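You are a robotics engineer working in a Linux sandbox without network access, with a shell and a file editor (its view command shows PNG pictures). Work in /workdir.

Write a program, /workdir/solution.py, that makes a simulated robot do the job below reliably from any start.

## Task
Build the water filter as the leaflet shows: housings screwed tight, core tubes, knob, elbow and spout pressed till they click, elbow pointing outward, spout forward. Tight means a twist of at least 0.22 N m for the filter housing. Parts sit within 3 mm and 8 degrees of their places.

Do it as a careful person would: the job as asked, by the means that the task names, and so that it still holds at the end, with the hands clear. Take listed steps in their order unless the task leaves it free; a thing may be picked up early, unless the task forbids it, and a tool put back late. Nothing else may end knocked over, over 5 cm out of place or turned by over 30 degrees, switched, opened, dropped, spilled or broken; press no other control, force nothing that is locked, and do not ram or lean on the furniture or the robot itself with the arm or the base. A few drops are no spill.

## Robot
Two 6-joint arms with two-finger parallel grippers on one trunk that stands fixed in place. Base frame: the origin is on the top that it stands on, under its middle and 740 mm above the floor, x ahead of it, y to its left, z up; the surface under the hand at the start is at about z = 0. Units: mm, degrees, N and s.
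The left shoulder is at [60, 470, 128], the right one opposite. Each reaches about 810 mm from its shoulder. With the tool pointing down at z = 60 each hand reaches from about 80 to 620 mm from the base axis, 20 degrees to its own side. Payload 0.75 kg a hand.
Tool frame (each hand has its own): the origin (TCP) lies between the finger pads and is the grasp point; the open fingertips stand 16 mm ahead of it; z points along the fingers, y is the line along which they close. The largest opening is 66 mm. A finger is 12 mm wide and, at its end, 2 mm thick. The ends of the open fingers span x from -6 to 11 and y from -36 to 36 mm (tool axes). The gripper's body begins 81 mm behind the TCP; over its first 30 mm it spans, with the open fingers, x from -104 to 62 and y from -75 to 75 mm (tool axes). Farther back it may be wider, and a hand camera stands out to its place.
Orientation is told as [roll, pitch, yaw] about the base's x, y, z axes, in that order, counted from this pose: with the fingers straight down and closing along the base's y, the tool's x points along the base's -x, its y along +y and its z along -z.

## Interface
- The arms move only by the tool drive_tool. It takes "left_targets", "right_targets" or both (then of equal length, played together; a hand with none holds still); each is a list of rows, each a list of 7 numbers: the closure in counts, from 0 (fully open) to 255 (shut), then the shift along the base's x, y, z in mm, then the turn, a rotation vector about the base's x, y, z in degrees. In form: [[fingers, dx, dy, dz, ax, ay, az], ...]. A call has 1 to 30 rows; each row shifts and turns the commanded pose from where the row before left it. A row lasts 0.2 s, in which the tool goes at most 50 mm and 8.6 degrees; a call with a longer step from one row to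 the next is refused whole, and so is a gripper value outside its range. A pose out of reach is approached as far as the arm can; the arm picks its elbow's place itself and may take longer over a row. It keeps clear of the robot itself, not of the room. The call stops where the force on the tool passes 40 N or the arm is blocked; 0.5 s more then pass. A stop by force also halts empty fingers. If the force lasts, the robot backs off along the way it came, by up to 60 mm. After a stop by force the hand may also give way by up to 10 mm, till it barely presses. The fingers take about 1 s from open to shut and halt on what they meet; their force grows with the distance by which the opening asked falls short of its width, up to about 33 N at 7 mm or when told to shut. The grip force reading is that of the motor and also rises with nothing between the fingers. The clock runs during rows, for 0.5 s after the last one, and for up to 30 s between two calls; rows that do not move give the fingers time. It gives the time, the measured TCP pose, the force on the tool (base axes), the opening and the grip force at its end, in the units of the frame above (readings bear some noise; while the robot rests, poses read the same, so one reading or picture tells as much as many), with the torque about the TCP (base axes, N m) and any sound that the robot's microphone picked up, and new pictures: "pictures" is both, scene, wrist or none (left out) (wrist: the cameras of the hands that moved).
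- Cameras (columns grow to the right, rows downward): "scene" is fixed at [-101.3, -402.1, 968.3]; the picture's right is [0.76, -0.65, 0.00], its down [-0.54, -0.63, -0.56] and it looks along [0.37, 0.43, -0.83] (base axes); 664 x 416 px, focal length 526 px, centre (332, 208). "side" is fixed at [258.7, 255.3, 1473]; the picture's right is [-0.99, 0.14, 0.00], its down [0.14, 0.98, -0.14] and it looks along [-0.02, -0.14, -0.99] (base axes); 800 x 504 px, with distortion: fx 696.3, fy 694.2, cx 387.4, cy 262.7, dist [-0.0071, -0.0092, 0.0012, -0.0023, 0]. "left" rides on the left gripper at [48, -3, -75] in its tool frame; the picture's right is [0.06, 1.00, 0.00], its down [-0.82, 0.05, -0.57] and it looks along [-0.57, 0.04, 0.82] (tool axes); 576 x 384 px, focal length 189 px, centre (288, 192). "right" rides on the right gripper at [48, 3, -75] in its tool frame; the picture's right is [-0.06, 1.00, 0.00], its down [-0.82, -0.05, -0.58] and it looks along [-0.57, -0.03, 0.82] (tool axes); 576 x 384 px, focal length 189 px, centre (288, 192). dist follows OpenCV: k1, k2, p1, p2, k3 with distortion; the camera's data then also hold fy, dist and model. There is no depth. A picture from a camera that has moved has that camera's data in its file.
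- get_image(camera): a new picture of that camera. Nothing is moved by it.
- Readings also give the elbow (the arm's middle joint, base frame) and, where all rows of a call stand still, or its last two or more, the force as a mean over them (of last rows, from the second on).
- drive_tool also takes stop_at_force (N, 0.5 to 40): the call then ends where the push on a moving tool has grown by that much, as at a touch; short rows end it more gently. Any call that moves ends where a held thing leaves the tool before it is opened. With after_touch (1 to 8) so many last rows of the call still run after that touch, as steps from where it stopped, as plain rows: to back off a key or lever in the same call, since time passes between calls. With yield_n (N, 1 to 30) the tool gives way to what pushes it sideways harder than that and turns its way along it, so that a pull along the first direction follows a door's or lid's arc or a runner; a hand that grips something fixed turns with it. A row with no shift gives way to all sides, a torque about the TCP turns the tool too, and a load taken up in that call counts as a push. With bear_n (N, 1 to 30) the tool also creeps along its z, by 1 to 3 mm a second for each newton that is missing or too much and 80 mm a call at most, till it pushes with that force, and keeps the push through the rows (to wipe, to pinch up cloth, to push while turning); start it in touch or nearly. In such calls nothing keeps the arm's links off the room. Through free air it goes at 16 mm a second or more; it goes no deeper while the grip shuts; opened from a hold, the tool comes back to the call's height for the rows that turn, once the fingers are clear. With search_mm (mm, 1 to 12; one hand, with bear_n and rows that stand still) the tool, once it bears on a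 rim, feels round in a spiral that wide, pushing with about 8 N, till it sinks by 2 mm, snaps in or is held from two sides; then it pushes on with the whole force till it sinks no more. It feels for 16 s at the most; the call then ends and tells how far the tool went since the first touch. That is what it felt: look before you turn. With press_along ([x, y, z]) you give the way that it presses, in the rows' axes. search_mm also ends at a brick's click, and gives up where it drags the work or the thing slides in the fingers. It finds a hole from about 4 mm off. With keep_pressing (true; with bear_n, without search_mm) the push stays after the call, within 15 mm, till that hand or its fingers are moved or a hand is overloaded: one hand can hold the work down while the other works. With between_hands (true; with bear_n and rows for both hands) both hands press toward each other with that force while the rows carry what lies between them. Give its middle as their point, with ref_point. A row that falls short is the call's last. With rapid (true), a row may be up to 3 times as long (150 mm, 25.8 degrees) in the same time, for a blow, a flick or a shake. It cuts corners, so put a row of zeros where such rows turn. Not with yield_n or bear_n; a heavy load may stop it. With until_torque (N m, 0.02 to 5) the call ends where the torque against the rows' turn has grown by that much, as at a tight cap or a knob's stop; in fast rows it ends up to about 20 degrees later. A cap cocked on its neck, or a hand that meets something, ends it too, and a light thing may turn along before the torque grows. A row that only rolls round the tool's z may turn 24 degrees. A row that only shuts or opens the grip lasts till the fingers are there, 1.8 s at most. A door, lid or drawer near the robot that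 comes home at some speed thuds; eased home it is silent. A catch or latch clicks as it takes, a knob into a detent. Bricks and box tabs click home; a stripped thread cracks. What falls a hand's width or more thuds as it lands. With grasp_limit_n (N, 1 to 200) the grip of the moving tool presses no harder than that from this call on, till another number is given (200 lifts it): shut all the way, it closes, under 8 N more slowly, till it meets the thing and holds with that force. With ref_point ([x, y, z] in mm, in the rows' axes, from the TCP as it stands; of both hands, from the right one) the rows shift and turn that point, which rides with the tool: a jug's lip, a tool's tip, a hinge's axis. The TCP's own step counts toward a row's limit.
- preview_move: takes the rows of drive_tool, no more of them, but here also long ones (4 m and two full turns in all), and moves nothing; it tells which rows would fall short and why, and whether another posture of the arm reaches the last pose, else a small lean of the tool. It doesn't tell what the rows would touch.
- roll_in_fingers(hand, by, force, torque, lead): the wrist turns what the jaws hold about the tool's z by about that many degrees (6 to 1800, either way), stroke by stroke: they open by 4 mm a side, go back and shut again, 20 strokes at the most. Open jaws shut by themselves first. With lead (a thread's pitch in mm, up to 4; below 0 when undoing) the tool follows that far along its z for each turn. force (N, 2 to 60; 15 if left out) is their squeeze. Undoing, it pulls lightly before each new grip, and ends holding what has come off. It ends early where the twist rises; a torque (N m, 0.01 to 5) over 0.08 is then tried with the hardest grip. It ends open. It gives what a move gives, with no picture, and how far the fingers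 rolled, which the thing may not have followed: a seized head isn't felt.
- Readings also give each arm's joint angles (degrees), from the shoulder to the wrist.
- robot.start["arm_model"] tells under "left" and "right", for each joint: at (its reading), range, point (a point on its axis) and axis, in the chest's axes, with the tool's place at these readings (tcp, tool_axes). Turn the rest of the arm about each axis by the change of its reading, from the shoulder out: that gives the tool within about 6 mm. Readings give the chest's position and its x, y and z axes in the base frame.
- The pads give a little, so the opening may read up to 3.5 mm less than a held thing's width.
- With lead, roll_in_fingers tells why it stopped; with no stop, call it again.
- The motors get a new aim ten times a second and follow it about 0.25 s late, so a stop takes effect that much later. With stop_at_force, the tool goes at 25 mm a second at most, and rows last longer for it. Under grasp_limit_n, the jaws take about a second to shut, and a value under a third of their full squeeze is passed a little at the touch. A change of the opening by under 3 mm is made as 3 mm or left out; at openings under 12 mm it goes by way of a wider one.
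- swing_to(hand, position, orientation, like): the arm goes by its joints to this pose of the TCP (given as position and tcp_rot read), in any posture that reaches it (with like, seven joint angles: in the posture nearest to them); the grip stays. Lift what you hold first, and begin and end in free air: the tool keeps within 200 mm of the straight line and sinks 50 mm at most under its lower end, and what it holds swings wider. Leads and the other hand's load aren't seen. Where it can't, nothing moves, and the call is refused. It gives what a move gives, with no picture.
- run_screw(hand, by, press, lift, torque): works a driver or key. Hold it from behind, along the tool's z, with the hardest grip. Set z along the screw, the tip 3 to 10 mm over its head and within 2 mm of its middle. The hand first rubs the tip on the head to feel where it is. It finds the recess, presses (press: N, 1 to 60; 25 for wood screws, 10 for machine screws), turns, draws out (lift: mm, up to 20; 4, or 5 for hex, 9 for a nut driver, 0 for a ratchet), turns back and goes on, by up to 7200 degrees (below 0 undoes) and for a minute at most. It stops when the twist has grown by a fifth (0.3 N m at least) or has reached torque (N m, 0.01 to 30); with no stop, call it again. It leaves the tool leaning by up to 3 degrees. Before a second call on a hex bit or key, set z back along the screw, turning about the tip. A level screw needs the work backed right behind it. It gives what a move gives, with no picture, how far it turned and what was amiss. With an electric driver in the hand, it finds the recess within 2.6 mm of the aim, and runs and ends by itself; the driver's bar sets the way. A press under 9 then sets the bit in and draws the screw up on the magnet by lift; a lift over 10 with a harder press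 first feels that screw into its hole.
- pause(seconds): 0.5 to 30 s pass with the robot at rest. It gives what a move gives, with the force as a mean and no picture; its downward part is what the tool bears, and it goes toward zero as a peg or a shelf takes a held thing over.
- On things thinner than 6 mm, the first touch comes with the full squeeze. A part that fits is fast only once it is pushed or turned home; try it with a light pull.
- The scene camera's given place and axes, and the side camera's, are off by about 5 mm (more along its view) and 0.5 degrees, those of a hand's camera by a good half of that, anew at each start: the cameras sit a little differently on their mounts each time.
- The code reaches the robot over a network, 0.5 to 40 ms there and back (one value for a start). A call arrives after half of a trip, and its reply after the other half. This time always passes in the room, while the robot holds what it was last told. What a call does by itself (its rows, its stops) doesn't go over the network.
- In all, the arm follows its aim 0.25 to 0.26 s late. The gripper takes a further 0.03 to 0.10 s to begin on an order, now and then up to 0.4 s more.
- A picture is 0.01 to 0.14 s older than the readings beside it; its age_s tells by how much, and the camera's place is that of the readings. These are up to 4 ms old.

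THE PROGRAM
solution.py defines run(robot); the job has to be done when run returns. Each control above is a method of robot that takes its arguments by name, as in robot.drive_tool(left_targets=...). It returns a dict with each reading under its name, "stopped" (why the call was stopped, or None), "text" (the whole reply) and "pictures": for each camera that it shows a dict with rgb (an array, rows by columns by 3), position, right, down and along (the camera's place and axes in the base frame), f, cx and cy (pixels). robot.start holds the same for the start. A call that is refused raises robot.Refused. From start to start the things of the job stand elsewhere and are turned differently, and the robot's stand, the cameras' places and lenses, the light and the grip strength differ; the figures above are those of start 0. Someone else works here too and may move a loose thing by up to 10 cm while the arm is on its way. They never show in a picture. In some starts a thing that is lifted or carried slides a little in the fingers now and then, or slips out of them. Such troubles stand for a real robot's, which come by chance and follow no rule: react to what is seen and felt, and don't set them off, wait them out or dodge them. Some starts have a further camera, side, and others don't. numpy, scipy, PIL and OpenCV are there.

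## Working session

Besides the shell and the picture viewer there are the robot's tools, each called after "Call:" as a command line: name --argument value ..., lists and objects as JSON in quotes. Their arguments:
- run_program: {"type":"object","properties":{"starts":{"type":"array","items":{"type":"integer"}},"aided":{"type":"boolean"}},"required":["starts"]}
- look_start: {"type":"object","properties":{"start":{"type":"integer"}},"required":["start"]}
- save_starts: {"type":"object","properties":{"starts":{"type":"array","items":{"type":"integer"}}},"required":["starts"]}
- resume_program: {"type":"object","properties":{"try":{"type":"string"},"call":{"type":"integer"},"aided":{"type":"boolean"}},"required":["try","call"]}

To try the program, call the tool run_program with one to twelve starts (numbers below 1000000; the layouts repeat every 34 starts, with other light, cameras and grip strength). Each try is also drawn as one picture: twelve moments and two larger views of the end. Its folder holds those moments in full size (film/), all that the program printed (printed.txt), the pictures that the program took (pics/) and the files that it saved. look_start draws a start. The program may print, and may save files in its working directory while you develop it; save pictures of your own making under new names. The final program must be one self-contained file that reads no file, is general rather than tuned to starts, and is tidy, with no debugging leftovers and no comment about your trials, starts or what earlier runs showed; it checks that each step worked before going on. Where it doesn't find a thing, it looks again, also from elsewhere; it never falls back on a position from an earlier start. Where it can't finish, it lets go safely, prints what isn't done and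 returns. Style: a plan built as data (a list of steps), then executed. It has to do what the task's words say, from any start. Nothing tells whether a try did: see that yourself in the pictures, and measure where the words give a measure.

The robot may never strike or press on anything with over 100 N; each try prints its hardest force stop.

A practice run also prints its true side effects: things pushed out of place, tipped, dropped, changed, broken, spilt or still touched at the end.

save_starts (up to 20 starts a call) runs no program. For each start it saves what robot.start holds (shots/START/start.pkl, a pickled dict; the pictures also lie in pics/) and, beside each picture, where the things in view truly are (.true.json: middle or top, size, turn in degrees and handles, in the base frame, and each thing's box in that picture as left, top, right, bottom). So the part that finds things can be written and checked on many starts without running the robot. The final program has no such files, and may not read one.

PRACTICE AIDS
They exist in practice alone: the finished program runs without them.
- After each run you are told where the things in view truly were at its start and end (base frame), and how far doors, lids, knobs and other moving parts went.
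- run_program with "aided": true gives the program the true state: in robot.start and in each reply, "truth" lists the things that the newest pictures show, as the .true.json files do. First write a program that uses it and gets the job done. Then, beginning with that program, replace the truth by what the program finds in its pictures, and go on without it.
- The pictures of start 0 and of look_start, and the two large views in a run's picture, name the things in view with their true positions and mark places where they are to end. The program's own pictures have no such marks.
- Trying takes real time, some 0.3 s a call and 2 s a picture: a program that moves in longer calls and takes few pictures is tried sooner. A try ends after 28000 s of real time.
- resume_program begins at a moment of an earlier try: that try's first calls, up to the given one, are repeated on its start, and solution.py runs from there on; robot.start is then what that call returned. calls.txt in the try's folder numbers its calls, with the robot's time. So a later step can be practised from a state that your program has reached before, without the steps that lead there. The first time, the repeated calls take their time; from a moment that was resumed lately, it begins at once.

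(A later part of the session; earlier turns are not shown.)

```bash
cd /workdir && wc -l src/*.py && cat src/head.py src/steps.py src/plan.py
```

```text
   255 src/arm.py
    49 src/dev.py
    39 src/dev0.py
    51 src/dv.py
   187 src/find.py
     9 src/head.py
   622 src/job.py
   135 src/kin.py
   148 src/parts.py
   338 src/place.py
   241 src/plan.py
   172 src/shapes.py
    93 src/sight.py
    34 src/steps.py
   186 src/view.py
  2559 total
"""Builds the water filter with two arms, guided by the hand cameras."""
import copy
import itertools
from contextlib import suppress
from dataclasses import dataclass, field

import cv2
import numpy as np
from scipy.spatial.transform import Rotation


# ---------------------------------------------------------------- the plan

CARTRIDGES = {"sediment": "white cartridge", "carbon": "black cartridge", "mineral": "green cartridge"}

PLAN = [
    *[Step(f"{name} seal ring", "ring", boss, BOSS_TOP, 43.5, BASE_TOP) for name, boss in BOSSES.items()],
    *[Step(f"{name} core tube", "tube", boss, BOSS_TOP, 31, BASE_TOP, "click") for name, boss in BOSSES.items()],
    *[Step(f"{name} cartridge", CARTRIDGES[name], boss, TUBE_TOP, BOSS_TOP, BOSS_TOP) for name, boss in BOSSES.items()],
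    *[Step(f"{name} top disc", "disc", boss, TUBE_TOP, 115, 115) for name, boss in BOSSES.items()],
    *[Step(f"{name} housing", "housing", boss, BOSS_TOP, 41.2, 33.5, "screw", over=TUBE_TOP) for name, boss in BOSSES.items()],
    Step("inlet strainer", "strainer", INLET, PORT_TOP, 51.5, BASE_TOP),
    Step("check valve", "valve", OUTLET, PORT_TOP, 51.5, BASE_TOP),
    Step("knob", "knob", PIN, PIN_TOP, 32.5, BASE_TOP, "click"),
    Step("elbow", "elbow", INLET, PORT_TOP, 51.5, 49.5, "click", pointing=180.0),
    Step("spout", "spout", OUTLET, PORT_TOP, 51.5, 49.5, "click", pointing=-90.0),
]


def run(robot):
    job, to_do = Job(robot), list(PLAN)
    try:
        views = job.survey()
        job.find_furniture(views)
        job.find_parts(views, [step.kind for step in PLAN])
        while to_do:
            if job.skipping(to_do): continue  # dbg
            job.perform(to_do[0])
            to_do.pop(0)
    except (Failure, Interrupted, robot.Refused) as trouble:
        print(f"Stopped: {trouble}. Not done: {', '.join(step.what for step in to_do)}.")
    finally:
        job.leave()


# ---------------------------------------------------------------- choosing grasps and ways

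TURNS = np.array([spun(a) for a in range(0, 360, 15)])
FAR, MARGIN, FOREARM, LONGEST = 25.0, 20.0, 43.0, 599.0


def robot_fixtures(arms):
    """The parts of the robot that stand on the table: its mast and the arms' feet."""
    mast = [Tube(50, 0, 36, GREY), Tube(42, 36, 110, BLACK), rod((0, 0, 90), (-180, 0, 640), 26, BLACK)]
    feet = [Tube(108, 0, 16, BLACK), Tube(60, 16, 160, BLACK), Box((-200, -48, 0), (0, 48, 58), BLACK)]
    return [Body("mast", mast, np.eye(4))] + [Body("foot", feet, at(*arm.kin.shoulder[:2])) for arm in arms]


def placed(poses, spheres):
    """The middles of a set of spheres, for each of many poses."""
    return spheres[:, :3] @ poses[:, :3, :3].transpose(0, 2, 1) + poses[:, None, :3, 3]


def clearances(bodies, poses, spheres, arm=None):
    """For each pose of a set of spheres, and of the forearm of an arm that has its tool there, the least distance
    (up to FAR) from the table and from each body. What is only vaguely known never counts as touched."""
    points, sizes = placed(poses, spheres), spheres[:, 3]
    if arm:
        elbow, wrist = arm.kin.elbow(arm.kin.inverse(poses)), poses[:, :3, 3] - poses[:, :3, 2] * arm.kin.hand
        points = np.hstack([points, elbow[:, None] + np.linspace(0, 0.9, 10)[:, None] * (wrist - elbow)[:, None]])
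        sizes = np.r_[sizes, np.full(10, FOREARM)]
    flat, radii = points.reshape(-1, 3), np.tile(sizes, len(poses))
    least = [np.minimum((points[..., 2] - sizes).min(1), FAR)]
    for body in bodies:
        away = flat - body.middle
        near = np.flatnonzero(np.einsum("ij,ij->i", away, away) < (body.reach + radii + FAR) ** 2)
        if len(near):
            gaps = np.full(len(flat), FAR)
            gaps[near] = np.minimum(body.gap(flat[near], FAR + radii[near]) - radii[near], FAR)
            least.append(np.maximum(gaps.reshape(len(poses), -1).min(1), -np.inf if isinstance(body, Body) else 1.0))
    return np.array(least).T


def shoulder_room(arm, poses):
    """About how far the hand is from the space round its shoulder that the robot keeps free."""
    return np.linalg.norm(poses[..., :3, 3] - 70 * poses[..., :3, 2] - np.r_[arm.kin.shoulder[:2], 60], axis=-1) - 180


def self_clearance(arm, poses, q):
    """How far the hand stays from its own arm and shoulder."""
    spheres = hand_spheres(FULL_OPENING)[-20:-3]
    points, elbow = placed(poses, spheres), arm.kin.elbow(q)
    wrist = poses[:, :3, 3] - poses[:, :3, 2] * arm.kin.hand
    least = np.maximum(shoulder_room(arm, poses), 0.4 * shoulder_room(arm, poses) + 15)
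    for a, b in ((elbow, 0.2 * elbow + 0.8 * wrist), (arm.kin.shoulder + 0 * elbow, elbow)):
        along, to = (b - a)[:, None], points - a[:, None]
        share = np.clip(np.sum(to * along, -1) / np.sum(along * along, -1), 0, 1)
        least = np.minimum(least, (np.linalg.norm(to - share[..., None] * along, axis=-1) - spheres[:, 3] - 30).min(1))
    return least


class Grasps:
    """All ways to hold a kind of part: tool poses in its frame, by class (grip and tilt) and by turn about its axis."""

    def __init__(self, kind, grips):
        self.classes = [(grip, tilt) for grip in grips for tilt in grip.tilts]
        self.tools = np.array([TURNS @ hand_pose((0, grip.aside, grip.height), 0, tilt) @ at(-PAD_X, 0, grip.depth - FINGERTIP)
                               for grip, tilt in self.classes])
        self.cost = np.full(self.tools.shape[:2], np.inf)
        for row, (grip, _) in enumerate(self.classes):
            itself = Body(kind.name, [*kind.solids, *kind.guards * (not grip.lying)], at(0, 0, 1000))
            self.cost[row, clearances([itself], itself.T @ self.tools[row], hand_spheres(grip.width + 2)).min(1) > 0.3] = grip.cost


def approach_opening(grip):
    return min(grip.width + 16, FULL_OPENING)


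def release_opening(grip):
    return min(grip.width + 10, FULL_OPENING)


def pose_costs(arm, tools, opening, rise, bodies, slack=0.0, slope=0.0, presses=False):
    """What it costs an arm to stand at each tool pose and that much above it; infinite where it can't,
    even with its limits eased by slack (mm and degrees). The fingers have to close about level, or up to a slope.
    An arm that presses should be well bent, as a stretched one reads forces that are not there."""
    raised = at(0, 0, rise) @ tools
    q, above = arm.kin.inverse(tools), arm.kin.inverse(raised)
    tilt = np.degrees(np.arccos(np.clip(-tools[:, 2, 2], -1, 1)))
    level = (tilt < 96 + slack) & (np.abs(tools[:, 2, 1]) < 0.13 + 0.03 * slack + slope)
    good = np.flatnonzero(arm.allows(q, slack) & arm.allows(above, 2 * slack) & level)
    cost = np.full(len(tools), np.inf)
    if len(good):
        q, above, tilt = q[good], above[good], tilt[good]
        gaps = clearances(bodies, tools[good], hand_spheres(opening), arm)
        own = np.minimum(self_clearance(arm, tools[good], q), self_clearance(arm, raised[good], above))
        price = (tilt / 35) ** 2 + np.sum(2 * np.clip(1 - gaps[:, 1:] / 10, 0, 1) ** 2, axis=1)
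        price += (np.maximum(46 - above[:, 2], 0) / 10) ** 2 + (np.maximum(30 - q[:, 4], 0) / 12) ** 2
        price += (np.maximum(tools[good, 2, :3] @ arm.mount[:3, 2] + 0.55, 0) / 0.4) ** 2 + presses * np.clip(64 - q[:, 2], 0, 15) / 3
        price += (q[:, 3] / 70) ** 2 + 0.3 * (q[:, 5] / 120) ** 2 + 4 * np.clip(1 - own / 25, 0, 1) ** 2
        price += np.maximum(20 - shoulder_room(arm, tools[good]), 0) / 6
        for T in arm.shunned:
            alike = np.einsum("nij,ij->n", tools[good, :3, :3], T[:3, :3]) > 2.85
            price += 4 * (alike & (np.linalg.norm(tools[good, :3, 3] - T[:3, 3], axis=1) < 25))
        cost[good] = np.where((gaps.min(1) > 0.8 - slack) & (own > 3 - slack), price, np.inf)
    return cost


def grasp_costs(arm, kind, T, opening, rise, bodies, presses=False):
    """The cost of each of a kind's grasps, with the part at T."""
    grasps, costs = kind.grasps, np.full(kind.grasps.cost.shape, np.inf)
    for grip in T[2, 2] < 0.6 and [grip for grip in kind.grips if grip.lying] or kind.grips:
        rows = [k for k, (other, _) in enumerate(grasps.classes) if other is grip]
        usable = np.isfinite(grasps.cost[rows])
        some = np.full(usable.shape, np.inf)
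        slope = np.hypot(*T[:2, 2]) if T[2, 2] > 0.85 else 0.0
        some[usable] = pose_costs(arm, T @ grasps.tools[rows][usable], opening(grip), rise, bodies, 0, slope, presses)
        costs[rows] = some
    return costs


@dataclass
class Transfer:
    """A way to take a part, and where to put it down first if it can't go straight to its place."""
    cost: float
    arm: Arm
    part: Part
    grasp: tuple
    stopover: np.ndarray


class Ways:
    """For each arm and grasp of a part: what it costs to take it, and to get it to its place from there on."""

    def __init__(self, arms, part, take, leave):
        self.arms, self.part, self.take = arms, part, take + part.kind.grasps.cost
        self.leave, self.over, self.stopovers = self.leaving(leave), np.zeros(leave.shape, int), [None]

    def leaving(self, costs):
        """A round part may be left with any turn."""
        return np.broadcast_to(costs.min(2, keepdims=True), costs.shape) if self.part.kind.round else costs

    def widen(self, stopovers):
        """Also allow for putting the part down at one of these poses and taking it anew."""
        known = self.leave + self.part.kind.grasps.cost
        for T, costs in stopovers:
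            onward = self.leaving(costs) + (costs + known).min() + 2
            self.over[onward < self.leave] = len(self.stopovers)
            self.leave = np.minimum(self.leave, onward)
            self.stopovers.append(T)

    def bar(self, transfer):
        self.take[(self.arms.index(transfer.arm), *transfer.grasp)] = np.inf

    def best(self):
        total = self.take + self.leave
        index = np.unravel_index(total.argmin(), total.shape)
        return Transfer(total[index], self.arms[index[0]], self.part, index[1:], self.stopovers[self.over[index]])


def part_spheres(part):
    """Spheres that cover a part, in its own frame."""
    spheres = []
    for solid in part.solids:
        size = min(solid.radius, 9.0)
        for z in np.linspace(solid.z0, solid.z1, int((solid.z1 - solid.z0) / 14) + 2):
            ring = TURNS[::3, :3, 0] * (solid.radius - 0.5 * size) + z * EZ if solid.radius > 9 else [z * EZ]
            spheres += [(*p, 0.7 * size) for p in apply(solid.frame, ring)]
    return np.array(spheres)


def lowest(part, T):
    """The height of a part's lowest point at a pose."""
    return min(apply(T @ solid.frame, solid.outline(np.zeros(3), 4.0)[0])[:, 2].min() for solid in part.solids)


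def lifted(arm, q, level):
    """The joint pose with the tool raised to a level: drawn in if the arm is too short, and leant if the wrist can't bend so far."""
    T = arm.kin.forward(q)
    if T[2, 3] >= level:
        return q
    T[2, 3] = level
    wrist = apply(T, (0, 0, -arm.kin.hand)) - arm.kin.shoulder
    T[:2, 3] += min(np.sqrt(max(LONGEST ** 2 - wrist[2] ** 2, 0)) - np.hypot(*wrist[:2]), 0) * unit(wrist[:2])
    return arm.within(arm.kin.inverse(T))


def between(arm, a, b, step=38.0):
    """Joint poses from a to b, at most a row apart."""
    shares = np.linspace(0, 1, 9)
    poses = [arm.kin.forward(a + (b - a) * s) for s in shares]
    steps = np.array([difference(B, A) for A, B in zip(poses, poses[1:])])
    count = int(8 * max(np.linalg.norm(steps[:, :3], axis=1).max() / step, np.linalg.norm(steps[:, 3:], axis=1).max() / 7.6)) + 1
    return [a + (b - a) * k / count for k in range(1, count + 1)]


def arch(arm, start, end, level, detour, steps):
    """Joint poses straight up from start to a level, across by way of a detour's poses, and straight down to end."""
    def climb(q, step):
        low = arm.kin.forward(q)[2, 3]
        return [q] + [lifted(arm, q, z) for z in np.linspace(low, level, int(np.ceil(max(level - low, 0) / step)) + 1)[1:]]

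    up, down = climb(start, steps[0]), climb(end, steps[2])[::-1]
    corners = [up[-1], *detour, down[0]]
    return np.array(up + [q for a, b in zip(corners, corners[1:]) for q in between(arm, a, b, steps[1])] + down[1:])


def crowding(arm, path, bodies, spheres):
    """How much a way through joint poses lacks of its margin to things; near its ends less is asked."""
    poses = np.array([arm.kin.forward(q) for q in path])
    gaps = np.c_[clearances(bodies, poses, spheres, arm), self_clearance(arm, poses, path)]
    away = np.linalg.norm(poses[:, None, :3, 3] - poses[[0, -1], :3, 3], axis=2)
    wanted = np.minimum((gaps[[0, -1]] + 0.25 * np.maximum(away[..., None] - 20, 0) - 2).min(1), MARGIN)
    return np.sum(np.maximum(wanted - gaps, 0) ** 2 * (1 + 9 * (gaps < 3)))


def route(arm, goal, bodies):
    """A way to a tool pose: up as far as is needed, across (by a detour, if need be), and down."""
    start, end = arm.q, arm.kin.inverse(goal)
    spheres = hand_spheres(max(arm.width, FULL_OPENING * (1 - arm.closure / 255)))
    if arm.part:
        held = part_spheres(arm.part)
        spheres = np.vstack([spheres, np.c_[apply(arm.carried, held[:, :3]), held[:, 3]]])
    if np.linalg.norm(goal[:2, 3] - arm.T[:2, 3]) > 120:
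        bodies = bodies + [Body("loose things", [Box((-900, -900, 0), (900, 900, 60), GREY)], np.eye(4))]
    levels, chance, options = np.arange(min(arm.T[2, 3], goal[2, 3], 400), 420, 20), np.random.default_rng(0), []
    for attempt, level in enumerate([*levels, *chance.choice(levels, 60)]):
        detour, price = [], 0.05 * level
        if attempt >= len(levels):
            halfway = (lifted(arm, start, level) + lifted(arm, end, level)) / 2
            detour = [arm.within(halfway + chance.normal((0, -10, 0, 0, 0, 0), (15, 12, 20, 25, 20, 30)))]
            price = 60 + 0.3 * arm.kin.forward(detour[0])[2, 3]
        options.append((crowding(arm, arch(arm, start, end, level, detour, (18, 18, 18)), bodies, spheres), price, level, detour))
        if min(option[0] for option in options) <= (300 if attempt + 1 >= len(levels) else 0):
            break
    lack, _, level, detour = min(options, key=lambda option: option[0] + option[1])
    if lack > 30 or detour: trace("route", round(lack), len(options), round(level), len(detour))  # dbg
    return list(arch(arm, start, end, level, detour, (30, 38, 25))[1:])


def backed_off(tool, part, clear):
    """A tool pose drawn back and up until its fingers are clear of a part by so much."""
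    poses = np.array([at(*unit(EZ - tool[:3, 2]) * way) @ tool for way in range(6, 160, 2)])
    return poses[np.argmax(clearances([part], poses, hand_spheres(0)).min(1) >= clear)]
```

```bash
cd /workdir && cat src/place.py
```

```text
# ---------------------------------------------------------------- the work place

BASE_LOOKS = [(0, 40, 210, 0), (50, 90, 180, 15), (90, 10, 210, -10), (0, -20, 230, -15),
              (-50, 100, 180, 20), (-90, 10, 210, -10), (0, 160, 180, 30)]
TABLE_LOOKS = [((300, 430), -80, 0, 240, -8), ((400, 290), -50, 20, 230, 0), ((130, 220), 0, 0, 230, -8), ((420, 130), 30, 20, 230, 0)]
SEARCH_ORDER = ("ring", "tube", "housing", "green cartridge", "black cartridge", "white cartridge",
                "disc", "valve", "strainer", "knob", "elbow", "spout")
OUTER_LOOK = ((300, 600), 60, 20, 230, 0)
SIGHT = turn(EY, -10) @ EZ


class Failure(Exception):
    """A step did not work out."""


class Workplace:
    """What is known of the table and of the cameras that look at it."""

    def __init__(self, robot):
        self.robot = robot
        self.arms = [Arm(robot, hand) for hand in HANDS]
        self.fixtures = robot_fixtures(self.arms)
        self.base, self.rack = Body("base", base_solids()), Body("rack", rack_solids())
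        self.leaflet = Body("leaflet", leaflet_solids())
        self.parts, self.surroundings = [], []
        self.white, self.chance = {}, np.random.default_rng(0)

    def things(self, without=()):
        """All that stands on the table."""
        known = [self.base, self.rack, self.leaflet, *self.parts]
        held = [arm.part for arm in self.arms]
        return [body for body in known if body.T is not None and body not in without and body not in held]

    def standing(self, without=()):
        """All that a hand has to keep clear of, but for the other arm."""
        return self.things(without) + self.fixtures + self.surroundings

    def obstacles(self, arm):
        return self.standing() + [other.body() for other in self.arms if other is not arm]

    def parking(self, arm):
        return hand_pose((290, arm.kin.shoulder[1] + 30 * arm.side, 290))

    def busy(self):
        """The arms that are not parked."""
        return [arm for arm in self.arms if arm.part or np.linalg.norm(arm.T[:3, 3] - self.parking(arm)[:3, 3]) > 40]

    def park(self, arms):
        for arm in self.busy():
            if arm in arms:
                arm.follow(route(arm, self.parking(arm), self.obstacles(arm)))

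    def nearest_arm(self, point):
        """The arm that gets most easily to a point."""
        return min(self.arms, key=lambda arm: abs(np.linalg.norm(point[:2] - arm.kin.shoulder[:2]) - 330))

    def go(self, arm, goal, picture=False):
        """Move an arm through free air, with the other one out of its way."""
        self.park([other for other in self.arms if other is not arm])
        arm.follow(route(arm, goal, self.obstacles(arm)), picture)

    def view(self, camera, reply):
        """A picture with its true camera pose. The robot is blanked out, unless a held part may be in front of it."""
        arm = next((arm for arm in self.arms if arm.hand == camera), None)
        view = View(reply["pictures"][camera], arm and arm.T @ arm.mount, self.white.get(camera, (100, 100, 100)))
        if not (arm and arm.part):
            hide_bodies(view, self.fixtures + [other.body() for other in self.arms if other is not arm])
        if arm:
            hide_fingers(view, arm.T, arm.width)
            view.arm, view.readings = arm, arm.q - arm.offset
        return view

    def look_at(self, arm, point, bearing, back, height, tilt):
        """A hand camera's view of a point, from a bearing that is counted from the way the arm reaches there."""
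        shoulder = arm.kin.shoulder[:2]
        facing = (turn(EZ, heading(point - shoulder) + bearing * arm.side) @ EX)[:2]
        place = np.clip(point - back * facing, (120, -600), (450, 600))
        for radius in sorted(range(200, 520, 20), key=lambda r: abs(r - np.linalg.norm(place - shoulder))):
            p = shoulder + radius * unit(place - shoulder)
            goal = hand_pose((*p, height), heading(place + 120 * facing - p), tilt)
            q = arm.kin.inverse(goal)
            if (arm.allows(q) and q[2] > 35 and self_clearance(arm, goal[None], q[None])[0] > 15
                    and clearances(self.fixtures, goal[None], hand_spheres(FULL_OPENING), arm).min() > 20):
                arm.open_to(0 if arm.part else FULL_OPENING)
                self.go(arm, goal, picture=True)
                return [self.view(arm.hand, arm.reply)]
        return []

    def close_looks(self, point, distance, count):
        """Some views of a point, each from a new side, with the fingers out of the line of sight."""
        turned = np.array([hand_pose((0, 0, 0), facing, tilt) for facing in range(0, 360, 20) for tilt in (-30, -15, 0, 12, 24, 36)])
        goals, sights = at(*point) @ turned @ at(*-distance * SIGHT - self.arms[0].mount[:3, 3]), turned[:, :3, :3] @ SIGHT
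        costs = np.array([np.where(clearances(self.standing(), goals, hand_spheres(FULL_OPENING), arm).min(1) > 15,
                                   pose_costs(arm, goals, FULL_OPENING, 0, self.standing()), np.inf) for arm in self.arms])
        for _ in range(count if np.isfinite(costs.min()) else 0):
            side, best = np.unravel_index(costs.argmin(), costs.shape)
            arm = self.arms[side]
            arm.open_to(FULL_OPENING)
            self.go(arm, goals[best], picture=True)
            yield self.view(arm.hand, arm.reply)
            costs += 6 * np.exp(18 * (sights @ sights[best] - 1)) + 2 * np.maximum(goals[:, :3, 1] @ goals[best, :3, 1], 0) ** 4
            costs[1 - side] += 2

    def fixed_views(self):
        views = []
        for camera in ("scene", "side"):
            if camera in self.robot.start["pictures"]:
                view = self.view(camera, self.robot.get_image(camera=camera))
                view.balance(table_colour([view]))
                views.append(view)
        return views

    def survey(self):
        for arm in self.arms:
            arm.swing(self.parking(arm))
        fixed = self.fixed_views()
        likeness, self.base.T = candidates(Overhead(fixed, step=5), self.base.moved(np.eye(4)), range(0, 360, 5), 1)[0]
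        trace("base", likeness, self.base.T[:3, 3], heading(self.base.T[:3, 0]))  # dbg
        views, of_base = list(fixed), []
        for arm in self.arms:
            own = []
            for point, *look in [OUTER_LOOK] * int(arm.side > 0) + TABLE_LOOKS:
                own += self.look_at(arm, np.array(point) * (1, arm.side), *look)
            for look in BASE_LOOKS:
                of_base += self.look_at(arm, self.base.T[:2, 3], *look)
            own += [view for view in of_base if view.arm is arm]
            self.white[arm.hand] = table_colour(own)
            for view in own:
                view.balance(self.white[arm.hand])
            arm.mount = fit_mount(own, arm.mount, arm.width)
            views += own
        sightings = []
        for view in of_base:
            arm = view.arm
            view.T = arm.kin.forward(view.readings + arm.offset) @ arm.mount
            T, agreed, count = locate(view, self.base, [], 30 if sum(s[0] is arm for s in sightings) < 3 else 12)
            trace("sighting", arm.hand, int(agreed), count, difference(T, self.base.T))  # dbg
            if count > 100 and agreed > 0.62 * count:
                sightings.append((arm, view.readings, inv(view.T) @ T))
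                self.base.T = calibrate(self.arms, self.base, sightings)
        for view in views[len(fixed):]:
            view.T = view.arm.kin.forward(view.readings + view.arm.offset) @ view.arm.mount
        for view in fixed:
            T = fit([view], self.base, [], (5, 5, 8, 0.5, 0.5, 0.5), widths=(7, 5, 3, 2, 1.5),
                    place=lambda x: view.T @ inv(nudged(view.T, x)) @ self.base.T)[0]
            view.T = self.base.T @ inv(T) @ view.T
        return views

    def find_furniture(self, views):
        """Find the rack and the leaflet."""
        overhead = Overhead(views, step=5)
        overhead.explain([self.base])
        guesses = candidates(overhead, self.rack.moved(np.eye(4)), range(0, 180, 5), 2)
        tried = [examine(views, self.rack.moved(T @ spun(half)), [self.base], (8, 8, 0.5, 0.2, 0.2, 3), (7, 4, 2.5, 2))
                 for _, T in guesses for half in (0, 180)]
        score, self.rack.T = max(tried, key=lambda found: found[0])
        guess = self.leaflet.moved(at(545, 80))
        poses = spread(guess.T, range(-90, 91, 6), range(-300, 301, 8), range(-10, 11, 5))
        guess.T = sweep(views[:2] + nearest_views(views[2:], guess, 3), guess, [], poses)
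        self.leaflet.T = examine(views, guess, [], (8, 8, 0.5, 0.2, 0.5, 3))[1]
        trace("rack", score, self.rack.T[:3, 3], heading(self.rack.T[:3, 0]), "leaflet", self.leaflet.T[:3, 3])  # dbg

    def move(self, body, T):
        """Note a new pose of the base or the rack, and of the parts that it bears."""
        for part in self.parts:
            borne = body.solids[0].gap(apply(inv(body.T), [(*part.middle[:2], 4)]))[0] < 0
            if part.seat is not None and body is self.base:
                part.T = T @ part.seat
            elif borne and part in self.things():
                part.T = T @ inv(body.T) @ part.T
        body.T = T

    def find_again(self, arm, body):
        """Look for the base or the rack round the place where it stood."""
        views = [view for look in BASE_LOOKS[:3] for view in self.look_at(arm, body.T[:2, 3], *look[:2], 240, look[3])]
        shifts, seated = np.arange(-112, 113, 4.0), [part for part in self.parts if part.seat is not None and body is self.base]
        guess = sweep(views[:2], body, seated, spread(body.T, shifts, shifts, np.arange(-30, 31, 2.0)))
        seated = [part.moved(guess @ part.seat) for part in seated]
        score, T = examine(views, body.moved(guess), seated, (5, 5, 0.5, 0.2, 0.2, 3), (7, 4, 2.5, 2))
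        trace("again", body.name, score, difference(T, body.T))  # dbg
        if score > 0.35:
            self.move(body, at(*T[:2, 3]) @ spun(heading(T[:3, 0])))

    def level(self, point):
        """Height of the top that lies under a point."""
        for body, top in ((self.base, BASE_TOP), (self.rack, RACK_TOP)):
            if body.solids[0].gap(apply(inv(body.T), [(point[0], point[1], top - 3)]))[0] < 0:
                return top
        return 0.0

    def remote(self, point):
        """Whether a point is out of the arms' reach, or among the things round the work."""
        far = min(np.linalg.norm(point - arm.kin.shoulder) for arm in self.arms) > 640
        return far or self.surroundings[0].gap(point[None] * (1, 1, 0))[0] < 1

    def racked(self, kind):
        """Where the rack holds parts of a kind."""
        return [self.rack.T @ at(*place) for place in RACK_PLACES.get(kind.name, [])]

    def resting(self, overhead, kind, rest, count):
        """Where parts of a kind seem to rest in some way, each with its likeness."""
        upright = abs(rest[2, 2]) > 0.9
        turns = [0] if upright and (kind.round or kind.tall) else ALL_TURNS
        part = Body(kind.name, kind.solids[:1] if upright and kind.tall else kind.solids, rest)
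        return [(likeness, at(0, 0, self.level(apply(T, part.centre))) @ T)
                for likeness, T in candidates(overhead, part, turns, count) if likeness > 0.25]

    def bends(self, views, kind, T, others):
        """For turns all round, how well some views bear out the bend of a standing spout, and its pose."""
        stem, bend = Body(kind.name, kind.solids[:2], T), Body(kind.name, kind.solids[2:])
        return [examine(views, bend.moved(T @ spun(yaw)), others + [stem], (2, 2, 0.5, 0.2, 0.2, 6)) for yaw in range(0, 360, 10)]

    def weigh_standing(self, views, kind, guess):
        """How well some views bear out a standing spout, by its stem and then by its bend, and its pose."""
        stem, shifts = Body(kind.name, kind.solids[:2], guess), np.arange(-6, 6.1, 1.5)
        near = nearest_views(views, stem, 4)
        if near:
            stem.T = sweep(near, stem, self.things(), spread(guess, shifts, shifts))
        score, T = examine(near, stem, self.things(), (4, 4, 0.7, 0.3, 0.3, 0.02))
        if score < 0.4:
            return score / 2, T
        above, turned = max(self.bends(views, kind, T, self.things()), key=lambda option: option[0])
        return (score + above) / 2, at(*T[:2, 3], guess[2, 3]) @ spun(heading(turned[:3, 0]))

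    def weigh(self, views, kind, likeness, guess):
        """How well some views bear out a guessed part, and its refined pose."""
        if is_shiny(kind.solids[0]):
            stands = guess[2, 2] > 0.9
            score, T = self.weigh_standing(views, kind, guess) if stands else examine(views, Part(kind, guess), self.things(), (6, 6, 4, 5, 5, 8))
            return score + 0.8 * np.clip(likeness - 0.55, -0.1, 0.15), T
        tried = [examine(views, Part(kind, guess), self.things())]
        if not kind.round and 0.18 < tried[0][0] < 0.6:
            tried += [examine(views, Part(kind, guess @ spun(yaw)), self.things()) for yaw in range(30, 360, 30)]
        return max(tried, key=lambda option: option[0])

    def leaning(self, views, kind, flat):
        """The same for a part that may lean on something, from its pose as if it did not."""
        part, tried = Part(kind, flat), []
        for way, lean in itertools.product(TURNS[::3, :3, 0], (15, 35)):
            guess = nudged(flat, np.r_[0, 0, 0, lean * way], part.centre)
            guess = at(0, 0, lowest(part, flat) - lowest(part, guess)) @ guess
            tried.append(examine(views, part.moved(guess), self.things(), (5, 5, 3, 8, 8, 6), (6, 4, 2.5, 2)))
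        score, T = max(tried, key=lambda option: option[0])
        trace("leaning", score, T[:3, 2:].T.ravel())  # dbg
        return score - 0.1, T

    def best_apart(self, kind, tried, least):
        """The best of some scored poses, as parts that are not in each other's way or in that of known ones."""
        found = []
        for score, T in sorted(tried, key=lambda option: -option[0]):
            part = Part(kind, T)
            rivals = [other for other in self.parts if other in self.things()] + [other for _, other in found]
            if score > least and not any(overlap(part, rival) for rival in rivals):
                found.append((score, part))
        return found

    def discover(self, overhead, kind, wanted, least=0.38, fallen=False):
        """Add up to so many parts of a kind, from those that the views show and that are not yet known."""
        tried = []

        def sure():
            return len(self.best_apart(kind, tried, 0.62)) >= wanted

        for rest in [None] + kind.rests:
            guesses = [(0.55, T) for T in self.racked(kind)] if rest is None else self.resting(overhead, kind, rest, wanted + 8)
            for likeness, guess in guesses:
                if not sure():
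                    score, T = self.weigh(overhead.views, kind, likeness, guess)
                    tried.append((score * (1.35 if rest is None and kind.round else 0.6 if self.remote(Part(kind, T).middle) else 1), T))
            if sure():
                break
        for score, part in self.best_apart(kind, tried, 0.15)[:2] if fallen else ():
            tried += [self.leaning(overhead.views, kind, part.T)] if score < 0.72 and not (kind.tall and part.T[2, 2] > 0.9) else []
        found = self.best_apart(kind, tried, least)
        trace("discover", kind.name, [(round(float(a), 2), *p.middle.round().astype(int).tolist()) for a, p in found[:5]], np.sort([a for a, _ in tried])[::-1][:8])  # dbg
        parts = [part for _, part in found[:wanted]]
        self.parts += parts
        overhead.explain(parts)
        return parts

    def find_parts(self, views, needed):
        overhead = Overhead(views)
        overhead.explain(self.things() + self.fixtures)
        self.surroundings = [Surroundings(overhead), *behind_leaflet(self.leaflet.T)]
        overhead.explain_surroundings()
        for name in SEARCH_ORDER:
            if is_shiny(KINDS[name].solids[0]):
                self.follow_up(overhead, KINDS[name])
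            else:
                self.discover(overhead, KINDS[name], needed.count(name))

    def see_turn(self, part):
        """The pose of the standing spout, with the turn that its bend shows from above; None if that does not show."""
        views = []
        for view in self.close_looks(apply(part.T, (15, 0, 115)), 175, 3):
            views.append(view)
            keep("turn", self, view.arm, part=self.parts.index(part))  # dbg
            tried = self.bends(views, part.kind, part.T, self.things([part]))
            score, T = max(tried, key=lambda option: option[0])
            rival = max(other for other, U in tried if angle(U[:3, 0], T[:3, 0]) > 15)
            trace("see_turn", score, rival, wrap(heading(T[:3, 0]) - heading(part.T[:3, 0])), difference(T, part.T, (20, 0, 110))[:3])  # dbg
            if score > (max(0.35, rival + 0.05) if angle(T[:3, 0], part.T[:3, 0]) < 15 else max(0.42, rival + 0.14)):
                return at(*part.T[:3, 3]) @ spun(heading(T[:3, 0]))
        return None

    def search_near(self, kind, point):
        """Look for a part within about a hand's length of a point."""
        views = []
        for view in self.close_looks(point[:2], 270, 5):
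            views.append(view)
            keep("near", self, view.arm, kind=kind.name, point=point)  # dbg
            if len(views) > 1:
                overhead = Overhead(views, (point[:2] - 200, point[:2] + 200))
                overhead.explain(self.things() + self.fixtures)
                for part in self.discover(overhead, kind, 1, 0.55 if len(views) < 4 else 0.42, fallen=True):
                    return part
        return None

    def follow_up(self, overhead, kind):
        """Look closely at the places where distant views show even faint signs of a part."""
        guesses = self.discover(overhead, kind, 3, 0.2)
        self.parts = [part for part in self.parts if part not in guesses]
        return next(filter(None, (self.search_near(kind, guess.middle) for guess in guesses)), None)

    def search_table(self, kind):
        """Look for a part all over the table."""
        views = []
        for arm in self.arms:
            for point, *look in [OUTER_LOOK] * int(arm.side > 0) + TABLE_LOOKS:
                views += self.look_at(arm, np.array(point) * (1, arm.side) + self.chance.uniform(-40, 40, 2), *look)
            views += self.look_at(arm, self.base.T[:2, 3], *BASE_LOOKS[0])
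        self.park(self.arms)
        overhead = Overhead(self.fixed_views() + views)
        overhead.explain(self.things() + self.fixtures)
        overhead.explain_surroundings()
        return self.follow_up(overhead, kind)
```

```bash
cd /workdir && sed -n 1,330p src/job.py
```

```text
# ---------------------------------------------------------------- handling the parts

TAKE_RISE, SLACK = 45.0, 2.0
FINGERTIPS = np.array([PAD_X, 0, FINGERTIP])


@dataclass
class Step:
    """One part to fit. Heights are those of its lower end: where it meets its place, how far it goes freely
    while it is held, where it ends, and what it has to pass over on the way."""
    what: str
    kind: str
    place: tuple
    rim: float
    free: float
    seat: float
    fasten: str = "lay"
    pointing: float = 0.0
    over: float = 0.0

    @property
    def top(self):
        """The height above which the part is carried to its place."""
        return max(self.rim, self.over)

    @property
    def inside(self):
        """Below this height the part has surely gone in; after a very short way that can't be felt."""
        way = self.rim - self.free
        return self.rim - min(way / 2, 3) if way > 3.2 else np.inf

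    def pose(self, height):
        return at(*self.place, height) @ spun(self.pointing)


class Handler(Workplace):
    """Takes parts up, follows them in the fingers and puts them down."""

    def __init__(self, robot):
        super().__init__(robot)
        self.last_seen = []
        for kind in KINDS.values():
            kind.grasps = Grasps(kind, kind.grips)

    def loose(self, name):
        return [part for part in self.parts if part.name == name and part.seat is None]

    def lose(self, part, point):
        """Note that a part has to be looked for, beginning near a point."""
        self.parts.remove(part)
        self.last_seen.append((part.kind, np.array(point)))

    def look_for(self, kind):
        """Find the parts that went astray, and a loose part of a kind if none is known. Returns whether one is at hand."""
        while self.last_seen:
            self.search_near(*self.last_seen.pop())
        if not self.loose(kind.name) and not self.search_table(kind):
            raise Failure(f"no {kind.name} is to be seen")
        for part in self.loose(kind.name):
            if kind.tall and part.T[2, 2] > 0.9:
                T = self.see_turn(part)
                if T is None:
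                    self.lose(part, part.T[:3, 3])
                else:
                    part.T = T
        return bool(self.loose(kind.name))

    def free_spots(self, part, radius, count):
        """Some places with room to put a part down, by turns near where it is and where both arms reach."""
        points = np.array([(x, y, 8.0) for x in range(135, 481, 15) for y in range(-345, 481, 15)])
        room = np.min([body.gap(points, radius + 60) for body in self.standing([part])], axis=0) - radius
        anchors, spots = [(2 * part.middle + self.base.T[:3, 3]) / 3, (250, 0, 0)], []
        while len(spots) < count and room.max() > 14:
            worth = np.where(room > 14, np.minimum(room, 50) - 0.2 * np.linalg.norm(points - anchors[len(spots) % 2], axis=1), -np.inf)
            spots.append(at(*points[worth.argmax(), :2]))
            room[np.linalg.norm(points - points[worth.argmax()], axis=1) < 50] = 0
        return spots

    def costs_at(self, part, T):
        """For each arm, the cost of each grasp of a part that rests at a pose."""
        return np.array([grasp_costs(arm, part.kind, T, approach_opening, TAKE_RISE, self.standing([part])) for arm in self.arms])

    def standing_stopovers(self, part):
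        """Poses in which a part could be stood on the table, each with the costs of its grasps there."""
        for spot in self.free_spots(part, part.solids[0].radius, 14) if part.kind.stands else ():
            costs = self.costs_at(part, at(0, 0, 1) @ spot)
            for turns in range(1 if part.kind.round else len(TURNS)):
                yield spot @ TURNS[turns], np.roll(costs, -turns, 2)

    def lying_stopovers(self, part):
        """The same for a part that is laid down as it lay, but elsewhere and turned."""
        middle = part.middle
        rest = at(-middle[0], -middle[1], -self.level(middle)) @ part.T
        for spot in self.free_spots(part, 0.85 * part.reach, 4) if part.T[2, 2] < 0.9 else ():
            for turning in TURNS[::2]:
                yield spot @ turning @ rest, self.costs_at(part, spot @ turning @ rest)

    def permitted(self, arm, tool):
        """Whether the robot lets a hand come to a pose, with some room to spare; near the shoulder it is asked."""
        if shoulder_room(arm, tool) > 25:
            return True
        self.park([other for other in self.arms if other is not arm])
        nearer = at(*4 * unit(arm.kin.shoulder[:2] - tool[:2, 3])) @ tool
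        return arm.reaches(route(arm, at(0, 0, TAKE_RISE) @ nearer, self.obstacles(arm)) + [arm.kin.inverse(nearer)])

    def choose(self, step):
        """The easiest way to get a part of the step's kind to its place, or at least a stage nearer to it."""
        kind, parts = KINDS[step.kind], self.loose(step.kind)
        parts = [part for part in parts if self.level(part.middle) == BASE_TOP] or parts
        target, rise = self.base.T @ step.pose(step.free + 1.5), step.top - step.free + 12
        leave = np.array([grasp_costs(arm, kind, target, release_opening, rise, self.standing(), step.fasten == "click") for arm in self.arms])
        leave += np.array([[10.0 * grip.lying] for grip, _ in kind.grasps.classes])
        ways = [Ways(self.arms, part, self.costs_at(part, part.T), leave) for part in parts]
        for enough, stopovers in ((5, self.standing_stopovers), (13, self.lying_stopovers)):
            if min(way.best().cost for way in ways) > enough:
                for way in ways:
                    way.widen(stopovers(way.part))
        while True:
            way = min(ways, key=lambda option: option.best().cost)
            best = way.best()
            if not np.isfinite(best.cost):
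                for part in parts:
                    self.lose(part, part.middle)
                raise Failure(f"there is no way to bring the {step.kind} to its place")
            if self.permitted(best.arm, best.part.T @ kind.grasps.tools[best.grasp]):
                break
            way.bar(best)
        trace("choose", step.what, best.arm.hand, best.cost, kind.grasps.classes[best.grasp[0]][0].height, kind.grasps.classes[best.grasp[0]][1], int(best.grasp[1]), best.part.T[:3, 3], None if best.stopover is None else best.stopover[:3, 2:].T.ravel())  # dbg
        return best

    def confirm(self, view, part, reach):
        """A loose part's pose as a close view shows it, or None if it is not there."""
        keep("confirm", self, view.arm, part=self.parts.index(part), reach=reach)  # dbg
        kind, others, upright = part.kind, self.things([part]), part.T[2, 2] > 0.99
        leans = all(angle(part.T[2, :3], rest[2, :3]) > 4 for rest in kind.rests) and (abs(part.T[2, 2]) > 0.07 or not kind.round)
        turns = not upright or not kind.round and not kind.tall
        if any(np.linalg.norm(part.T[:3, 3] - T[:3, 3]) < 6 for T in self.racked(kind)) and kind.name != "ring":
            reach = min(reach, 6)
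        shifts = np.linspace(-reach, reach, 2 * int(reach / 1.3) + 1)
        swept = sweep([view], part, others, spread(part.T, shifts, shifts, (-8, -4, 0, 4, 8) if turns else (0,)))
        prior = (3, 3, 1.5, 2, 2, 6) if leans else (3, 3, 1.0, 0.3, 0.3, 6 if turns else 0.02)

        def tested(guess, doubt=0.0):
            score, T = examine([view], part.moved(guess), others, prior, (4, 2.5, 1.5, 1.5))
            return score - doubt, T

        tried = [tested(part.T), tested(swept)]
        if upright and turns and reach > 3:
            tried += [tested(swept @ spun(yaw), 0.04) for yaw in range(20, 360, 20)]
        score, T = max(tried, key=lambda option: option[0])
        if 0.15 < score < 0.5:
            tried += [tested(at(*unit(view.eye - apply(T, part.centre)) * way) @ T, 0.1) for way in (-5, 5)]
            score, T = max(tried, key=lambda option: option[0])
        trace("confirm", part.name, score, difference(T, part.T, part.centre), np.sort([s for s, _ in tried])[::-1][:3], "leans" * bool(leans))  # dbg
        if score < 0.32:
            return None
        part.T = nudged(part.T, difference(T, part.T, part.centre) * (1, 1, 0, leans, leans, 1), part.centre)
        return T

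    def holds(self, arm):
        return -4 < arm.width - arm.grip.width < 2

    def take(self, transfer):
        """Pick a part up; false if a close look shows that it has to be taken in another way."""
        arm, part, kind = transfer.arm, transfer.part, transfer.part.kind
        grip, tool = kind.grasps.classes[transfer.grasp[0]][0], kind.grasps.tools[transfer.grasp]
        planned = part.T @ tool
        arm.shunned.append(planned)
        arm.open_to(approach_opening(grip))
        self.go(arm, backed_off(planned, part, FAR - 1), picture=True)
        seen = self.confirm(self.view(arm.hand, arm.reply), part, 14)
        if seen is None:
            before = part.T
            if self.level(part.middle) == RACK_TOP:
                self.find_again(arm, self.rack)
            if np.linalg.norm(difference(part.T, before)[:3]) < 5:
                self.lose(part, part.middle)
            return False
        change = difference(part.T @ tool, planned)
        if np.linalg.norm(change[:3]) > 6 or np.linalg.norm(change[3:]) > 10:
            arm.shunned.pop()
            return False
        above = backed_off(seen @ tool, part.moved(seen), 5)
        arm.follow(arm.line(above) + arm.line(seen @ tool, 10, above), picture=True)
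        closer = self.confirm(self.view(arm.hand, arm.reply), part, 3)
        seen = seen if closer is None else closer
        if arm.settle(seen @ tool, across=1.3, height=1.2, lean=1.5, tries=5) > 5:
            raise Failure(f"something keeps the fingers from the {part.name}")
        arm.fingers(0)
        trace("gripped", arm.width, arm.reply[arm.hand + "_gripper_force"], difference(seen @ tool, arm.T))  # dbg
        arm.part, arm.grip, arm.carried, arm.heard = part, grip, inv(arm.T) @ seen, ""
        arm.pinch = apply(tool, FINGERTIPS - grip.depth * EZ)
        if not self.holds(arm):
            self.let_go(arm)
            raise Failure(f"the fingers missed the {part.name}")
        axis = arm.carried[:3, 2]
        arm.carried = nudged(arm.carried, np.r_[0, -apply(arm.carried, arm.pinch)[1], 0, np.degrees(np.cross(axis, axis * (1, 0, 1)))], arm.pinch)
        arm.follow(arm.line(at(0, 0, 35) @ arm.T, 10), picture=True, free=False)
        arm.shunned.pop()
        self.see_held(arm, self.view(arm.hand, arm.reply))
        return True

    def see_held(self, arm, view, pressed=False):
        """Measure how a part sits in the fingers, where it may have slid or swung, all the more if it was pressed."""
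        keep("held", self, arm)  # dbg
        part, pivot, others = arm.part, arm.pinch, self.things()
        if not self.holds(arm):
            raise Failure(f"the {part.name} has slipped from the fingers")
        spin = 0.02 if part.kind.tall or part.kind.round and not arm.grip.aside else 4.0

        def fitted(carried, prior):
            axes = np.c_[np.cross(EY, carried[:3, 2]), EY, carried[:3, 2]]
            T, agreed, count = fit([view], part.moved(arm.T @ carried), others, prior, widths=(5, 3, 2, 1.5, 1.5),
                                   place=lambda x: arm.T @ nudged(carried, np.r_[x[:3], axes @ x[3:]], pivot))
            return agreed / (count + 20), inv(arm.T) @ T, count

        firm = fitted(arm.carried, np.array([1.5, 0.7, 0.8, 2.0 if arm.grip.aside else 0.4, 0.6, spin]))
        way_out = FINGERTIP + 1 - apply(arm.carried, pivot)[2]
        slides = [arm.T @ nudged(arm.carried, np.array([x, 0, z, 0, swing, 0]), pivot)
                  for x in np.arange(-7.5, 8, 1.5) for z in np.arange(-9, np.clip(way_out, 1, 10), 1.5) for swing in range(-24, 25, 3)]
        guess = inv(arm.T) @ sweep([view], part.moved(arm.T @ firm[1]), others, np.array(slides))
        slid = fitted(guess, np.array([2.5, 0.7, 2.5, 3.0 if arm.grip.aside else 0.7, 4.0, spin]))
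        doubt = 0.03 if pressed else 0.09 + 4.5 / (firm[2] + 20) + 0.003 * angle(slid[1][:3, 2], firm[1][:3, 2])
        trace("held", part.name, arm.width, "SLID" * bool(slid[0] > firm[0] + doubt), firm[0], difference(firm[1], arm.carried, pivot), slid[0], difference(slid[1], arm.carried, pivot))  # dbg
        arm.sureness, arm.carried, _ = slid if slid[0] > firm[0] + doubt else firm

    def best_turn(self, arm, target, rise):
        """The turn about its own axis with which a held part is most easily left at a pose, or None if it can't be."""
        turns = TURNS if arm.part.kind.round else TURNS[:1]
        costs = pose_costs(arm, target @ turns @ inv(arm.carried), release_opening(arm.grip), rise, self.standing(), SLACK, presses=True)
        return turns[costs.argmin()] if np.isfinite(costs.min()) else None

    def check_reach(self, arm, tool):
        """Make sure that a hand can still get to a pose, now that it is known how its part sits."""
        if np.isinf(pose_costs(arm, tool[None], arm.width, 0, self.standing(), 2 * SLACK)[0]):
            raise Failure(f"the {arm.part.name} sits badly in the fingers")

    def finger_room(self, arm, rest):
        """How far above a resting pose the held part has to stay, to keep the fingertips off the table."""
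        tips = hand_spheres(arm.width)[:12]
        return max(0.0, 1.5 - np.min(apply(rest @ inv(arm.carried), tips[:, :3])[:, 2] - tips[:, 3]))

    def put_down(self, arm, rest):
        """Put the held part on the table, in a pose in which it rests."""
        part, turning = arm.part, self.best_turn(arm, at(0, 0, 3 + self.finger_room(arm, rest)) @ rest, TAKE_RISE)
        if turning is None:
            raise Failure(f"the {part.name} sits badly in the fingers")
        rest = rest @ turning
        arm.shunned.append(rest @ inv(arm.carried))
        self.go(arm, at(0, 0, 20 + self.finger_room(arm, rest)) @ rest @ inv(arm.carried), picture=True)
        self.see_held(arm, self.view(arm.hand, arm.reply))
        level = at(0, 0, self.finger_room(arm, rest)) @ rest @ inv(arm.carried)
        self.check_reach(arm, level)
        arm.follow(arm.line(at(0, 0, 2) @ level, 6), free=False)
        arm.sink(at(0, 0, -5) @ level, apply(arm.carried, (0, 0, 0) if rest[2, 2] > 0.9 else part.centre))
        trace("stood", difference(arm.T @ arm.carried, rest))  # dbg
        arm.shunned.pop()
        self.let_go(arm)
        part.T = at(*difference(part.T, rest)[:2]) @ rest
        if self.confirm(self.view(arm.hand, arm.reply), part, 8) is None:
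            self.lose(part, part.T[:3, 3])

    def put_aside(self, arm):
        """Put the held part on whatever free spot suits the hand best; askew, if it can't be put as it rests."""
        part, options = arm.part, []
        part.T = arm.T @ arm.carried
        askew = [part.T] + [hand_pose((0, 0, 0), 0, tilt) @ arm.carried for tilt in (0, -30, 30)]
        rests = [(5 * (rest[2, 2] < 0.9), rest) for rest in part.kind.rests]
        rests += [(30 + 2 * apply(T, part.centre)[2] - 2 * lowest(part, T), at(*-apply(T, part.centre)[:2], -lowest(part, T)) @ T) for T in askew]
        for price, rest in rests:
            rolls = TURNS if part.kind.round and price == 5 else TURNS[:1]
            for spot, roll in itertools.product(self.free_spots(part, 0.85 * part.reach if price else part.solids[0].radius, 6), rolls):
                tools = at(0, 0, 3 + self.finger_room(arm, rest @ roll)) @ spot @ TURNS @ rest @ roll @ inv(arm.carried)
                costs = pose_costs(arm, tools, release_opening(arm.grip), TAKE_RISE, self.standing())
                options.append((costs.min() + price, price, spot @ TURNS[costs.argmin()] @ rest @ roll))
        if not options:
            raise Failure(f"there is no room to put the {part.name} down")
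        _, price, rest = min(options, key=lambda option: option[0])
        self.put_down(arm, rest)
        if price > 5 and part in self.parts:
            self.lose(part, apply(rest, part.centre))

    def let_go(self, arm):
        """Open the fingers and draw them off, with a picture of what they leave."""
        arm.relax()
        q, T, part, arm.part = arm.q, arm.T, arm.part, None
        part.T = T @ arm.carried
        arm.fingers(release_opening(arm.grip))
        trace("opened", difference(arm.T, T)[:3])  # dbg
        arm.follow(arm.line(backed_off(T, part, 22), 12, T), picture=True, start=q)

    def fetch(self, step):
        """Get a part into a hand that can bring it to its place."""
        for _ in range(8):
            transfer = self.look_for(KINDS[step.kind]) and self.choose(step)
            if transfer and self.take(transfer):
                if transfer.stopover is None:
                    return transfer.arm
                self.put_down(transfer.arm, transfer.stopover)
        raise Failure(f"the {step.kind} could not be taken")


# ---------------------------------------------------------------- fitting the parts

TRIES, MOST_ASKEW, INWARD = 7, 8.0, 0.4
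SCREW_GRIP, STROKE, RUN_DOWN, NEARLY_DOWN, LATE_TURN, MOST_TURN = 148.0, 240.0, 1020.0, 1060.0, 1400.0, 2900.0
TIGHT, MOST_TWIST = 0.45, 0.8
CHECK_LOOKS = [(0, -25, 200, -12), (60, 20, 200, -5), (-60, 20, 200, -5)]


class Job(Handler):
    """Fits the parts to the base, and checks each."""

    def __init__(self, robot):
        super().__init__(robot)
        self.fitted, self.fast, self.spans = {}, set(), []

    def see_base(self, view):
        """The base's pose as an arm's camera shows it from where that arm is."""
        arm = view.arm
        held = [arm.part.moved(arm.T @ arm.carried)] if arm.part else []
        others, guess = self.things([self.base]) + held, self.base
        for wide in (False, True):
            if wide:
                shifts = np.arange(-20, 21, 2.0)
                guess = guess.moved(sweep([view], guess, others, spread(guess.T, shifts, shifts, np.arange(-8, 8.1, 1.0))))
            T, agreed, count = fit([view], guess, others, (4, 4, 2, 0.5, 0.5, 1.5), widths=(7, 4, 2.5, 1.5, 1.5))
            trace("base", int(agreed), count, difference(T, self.base.T))  # dbg
```

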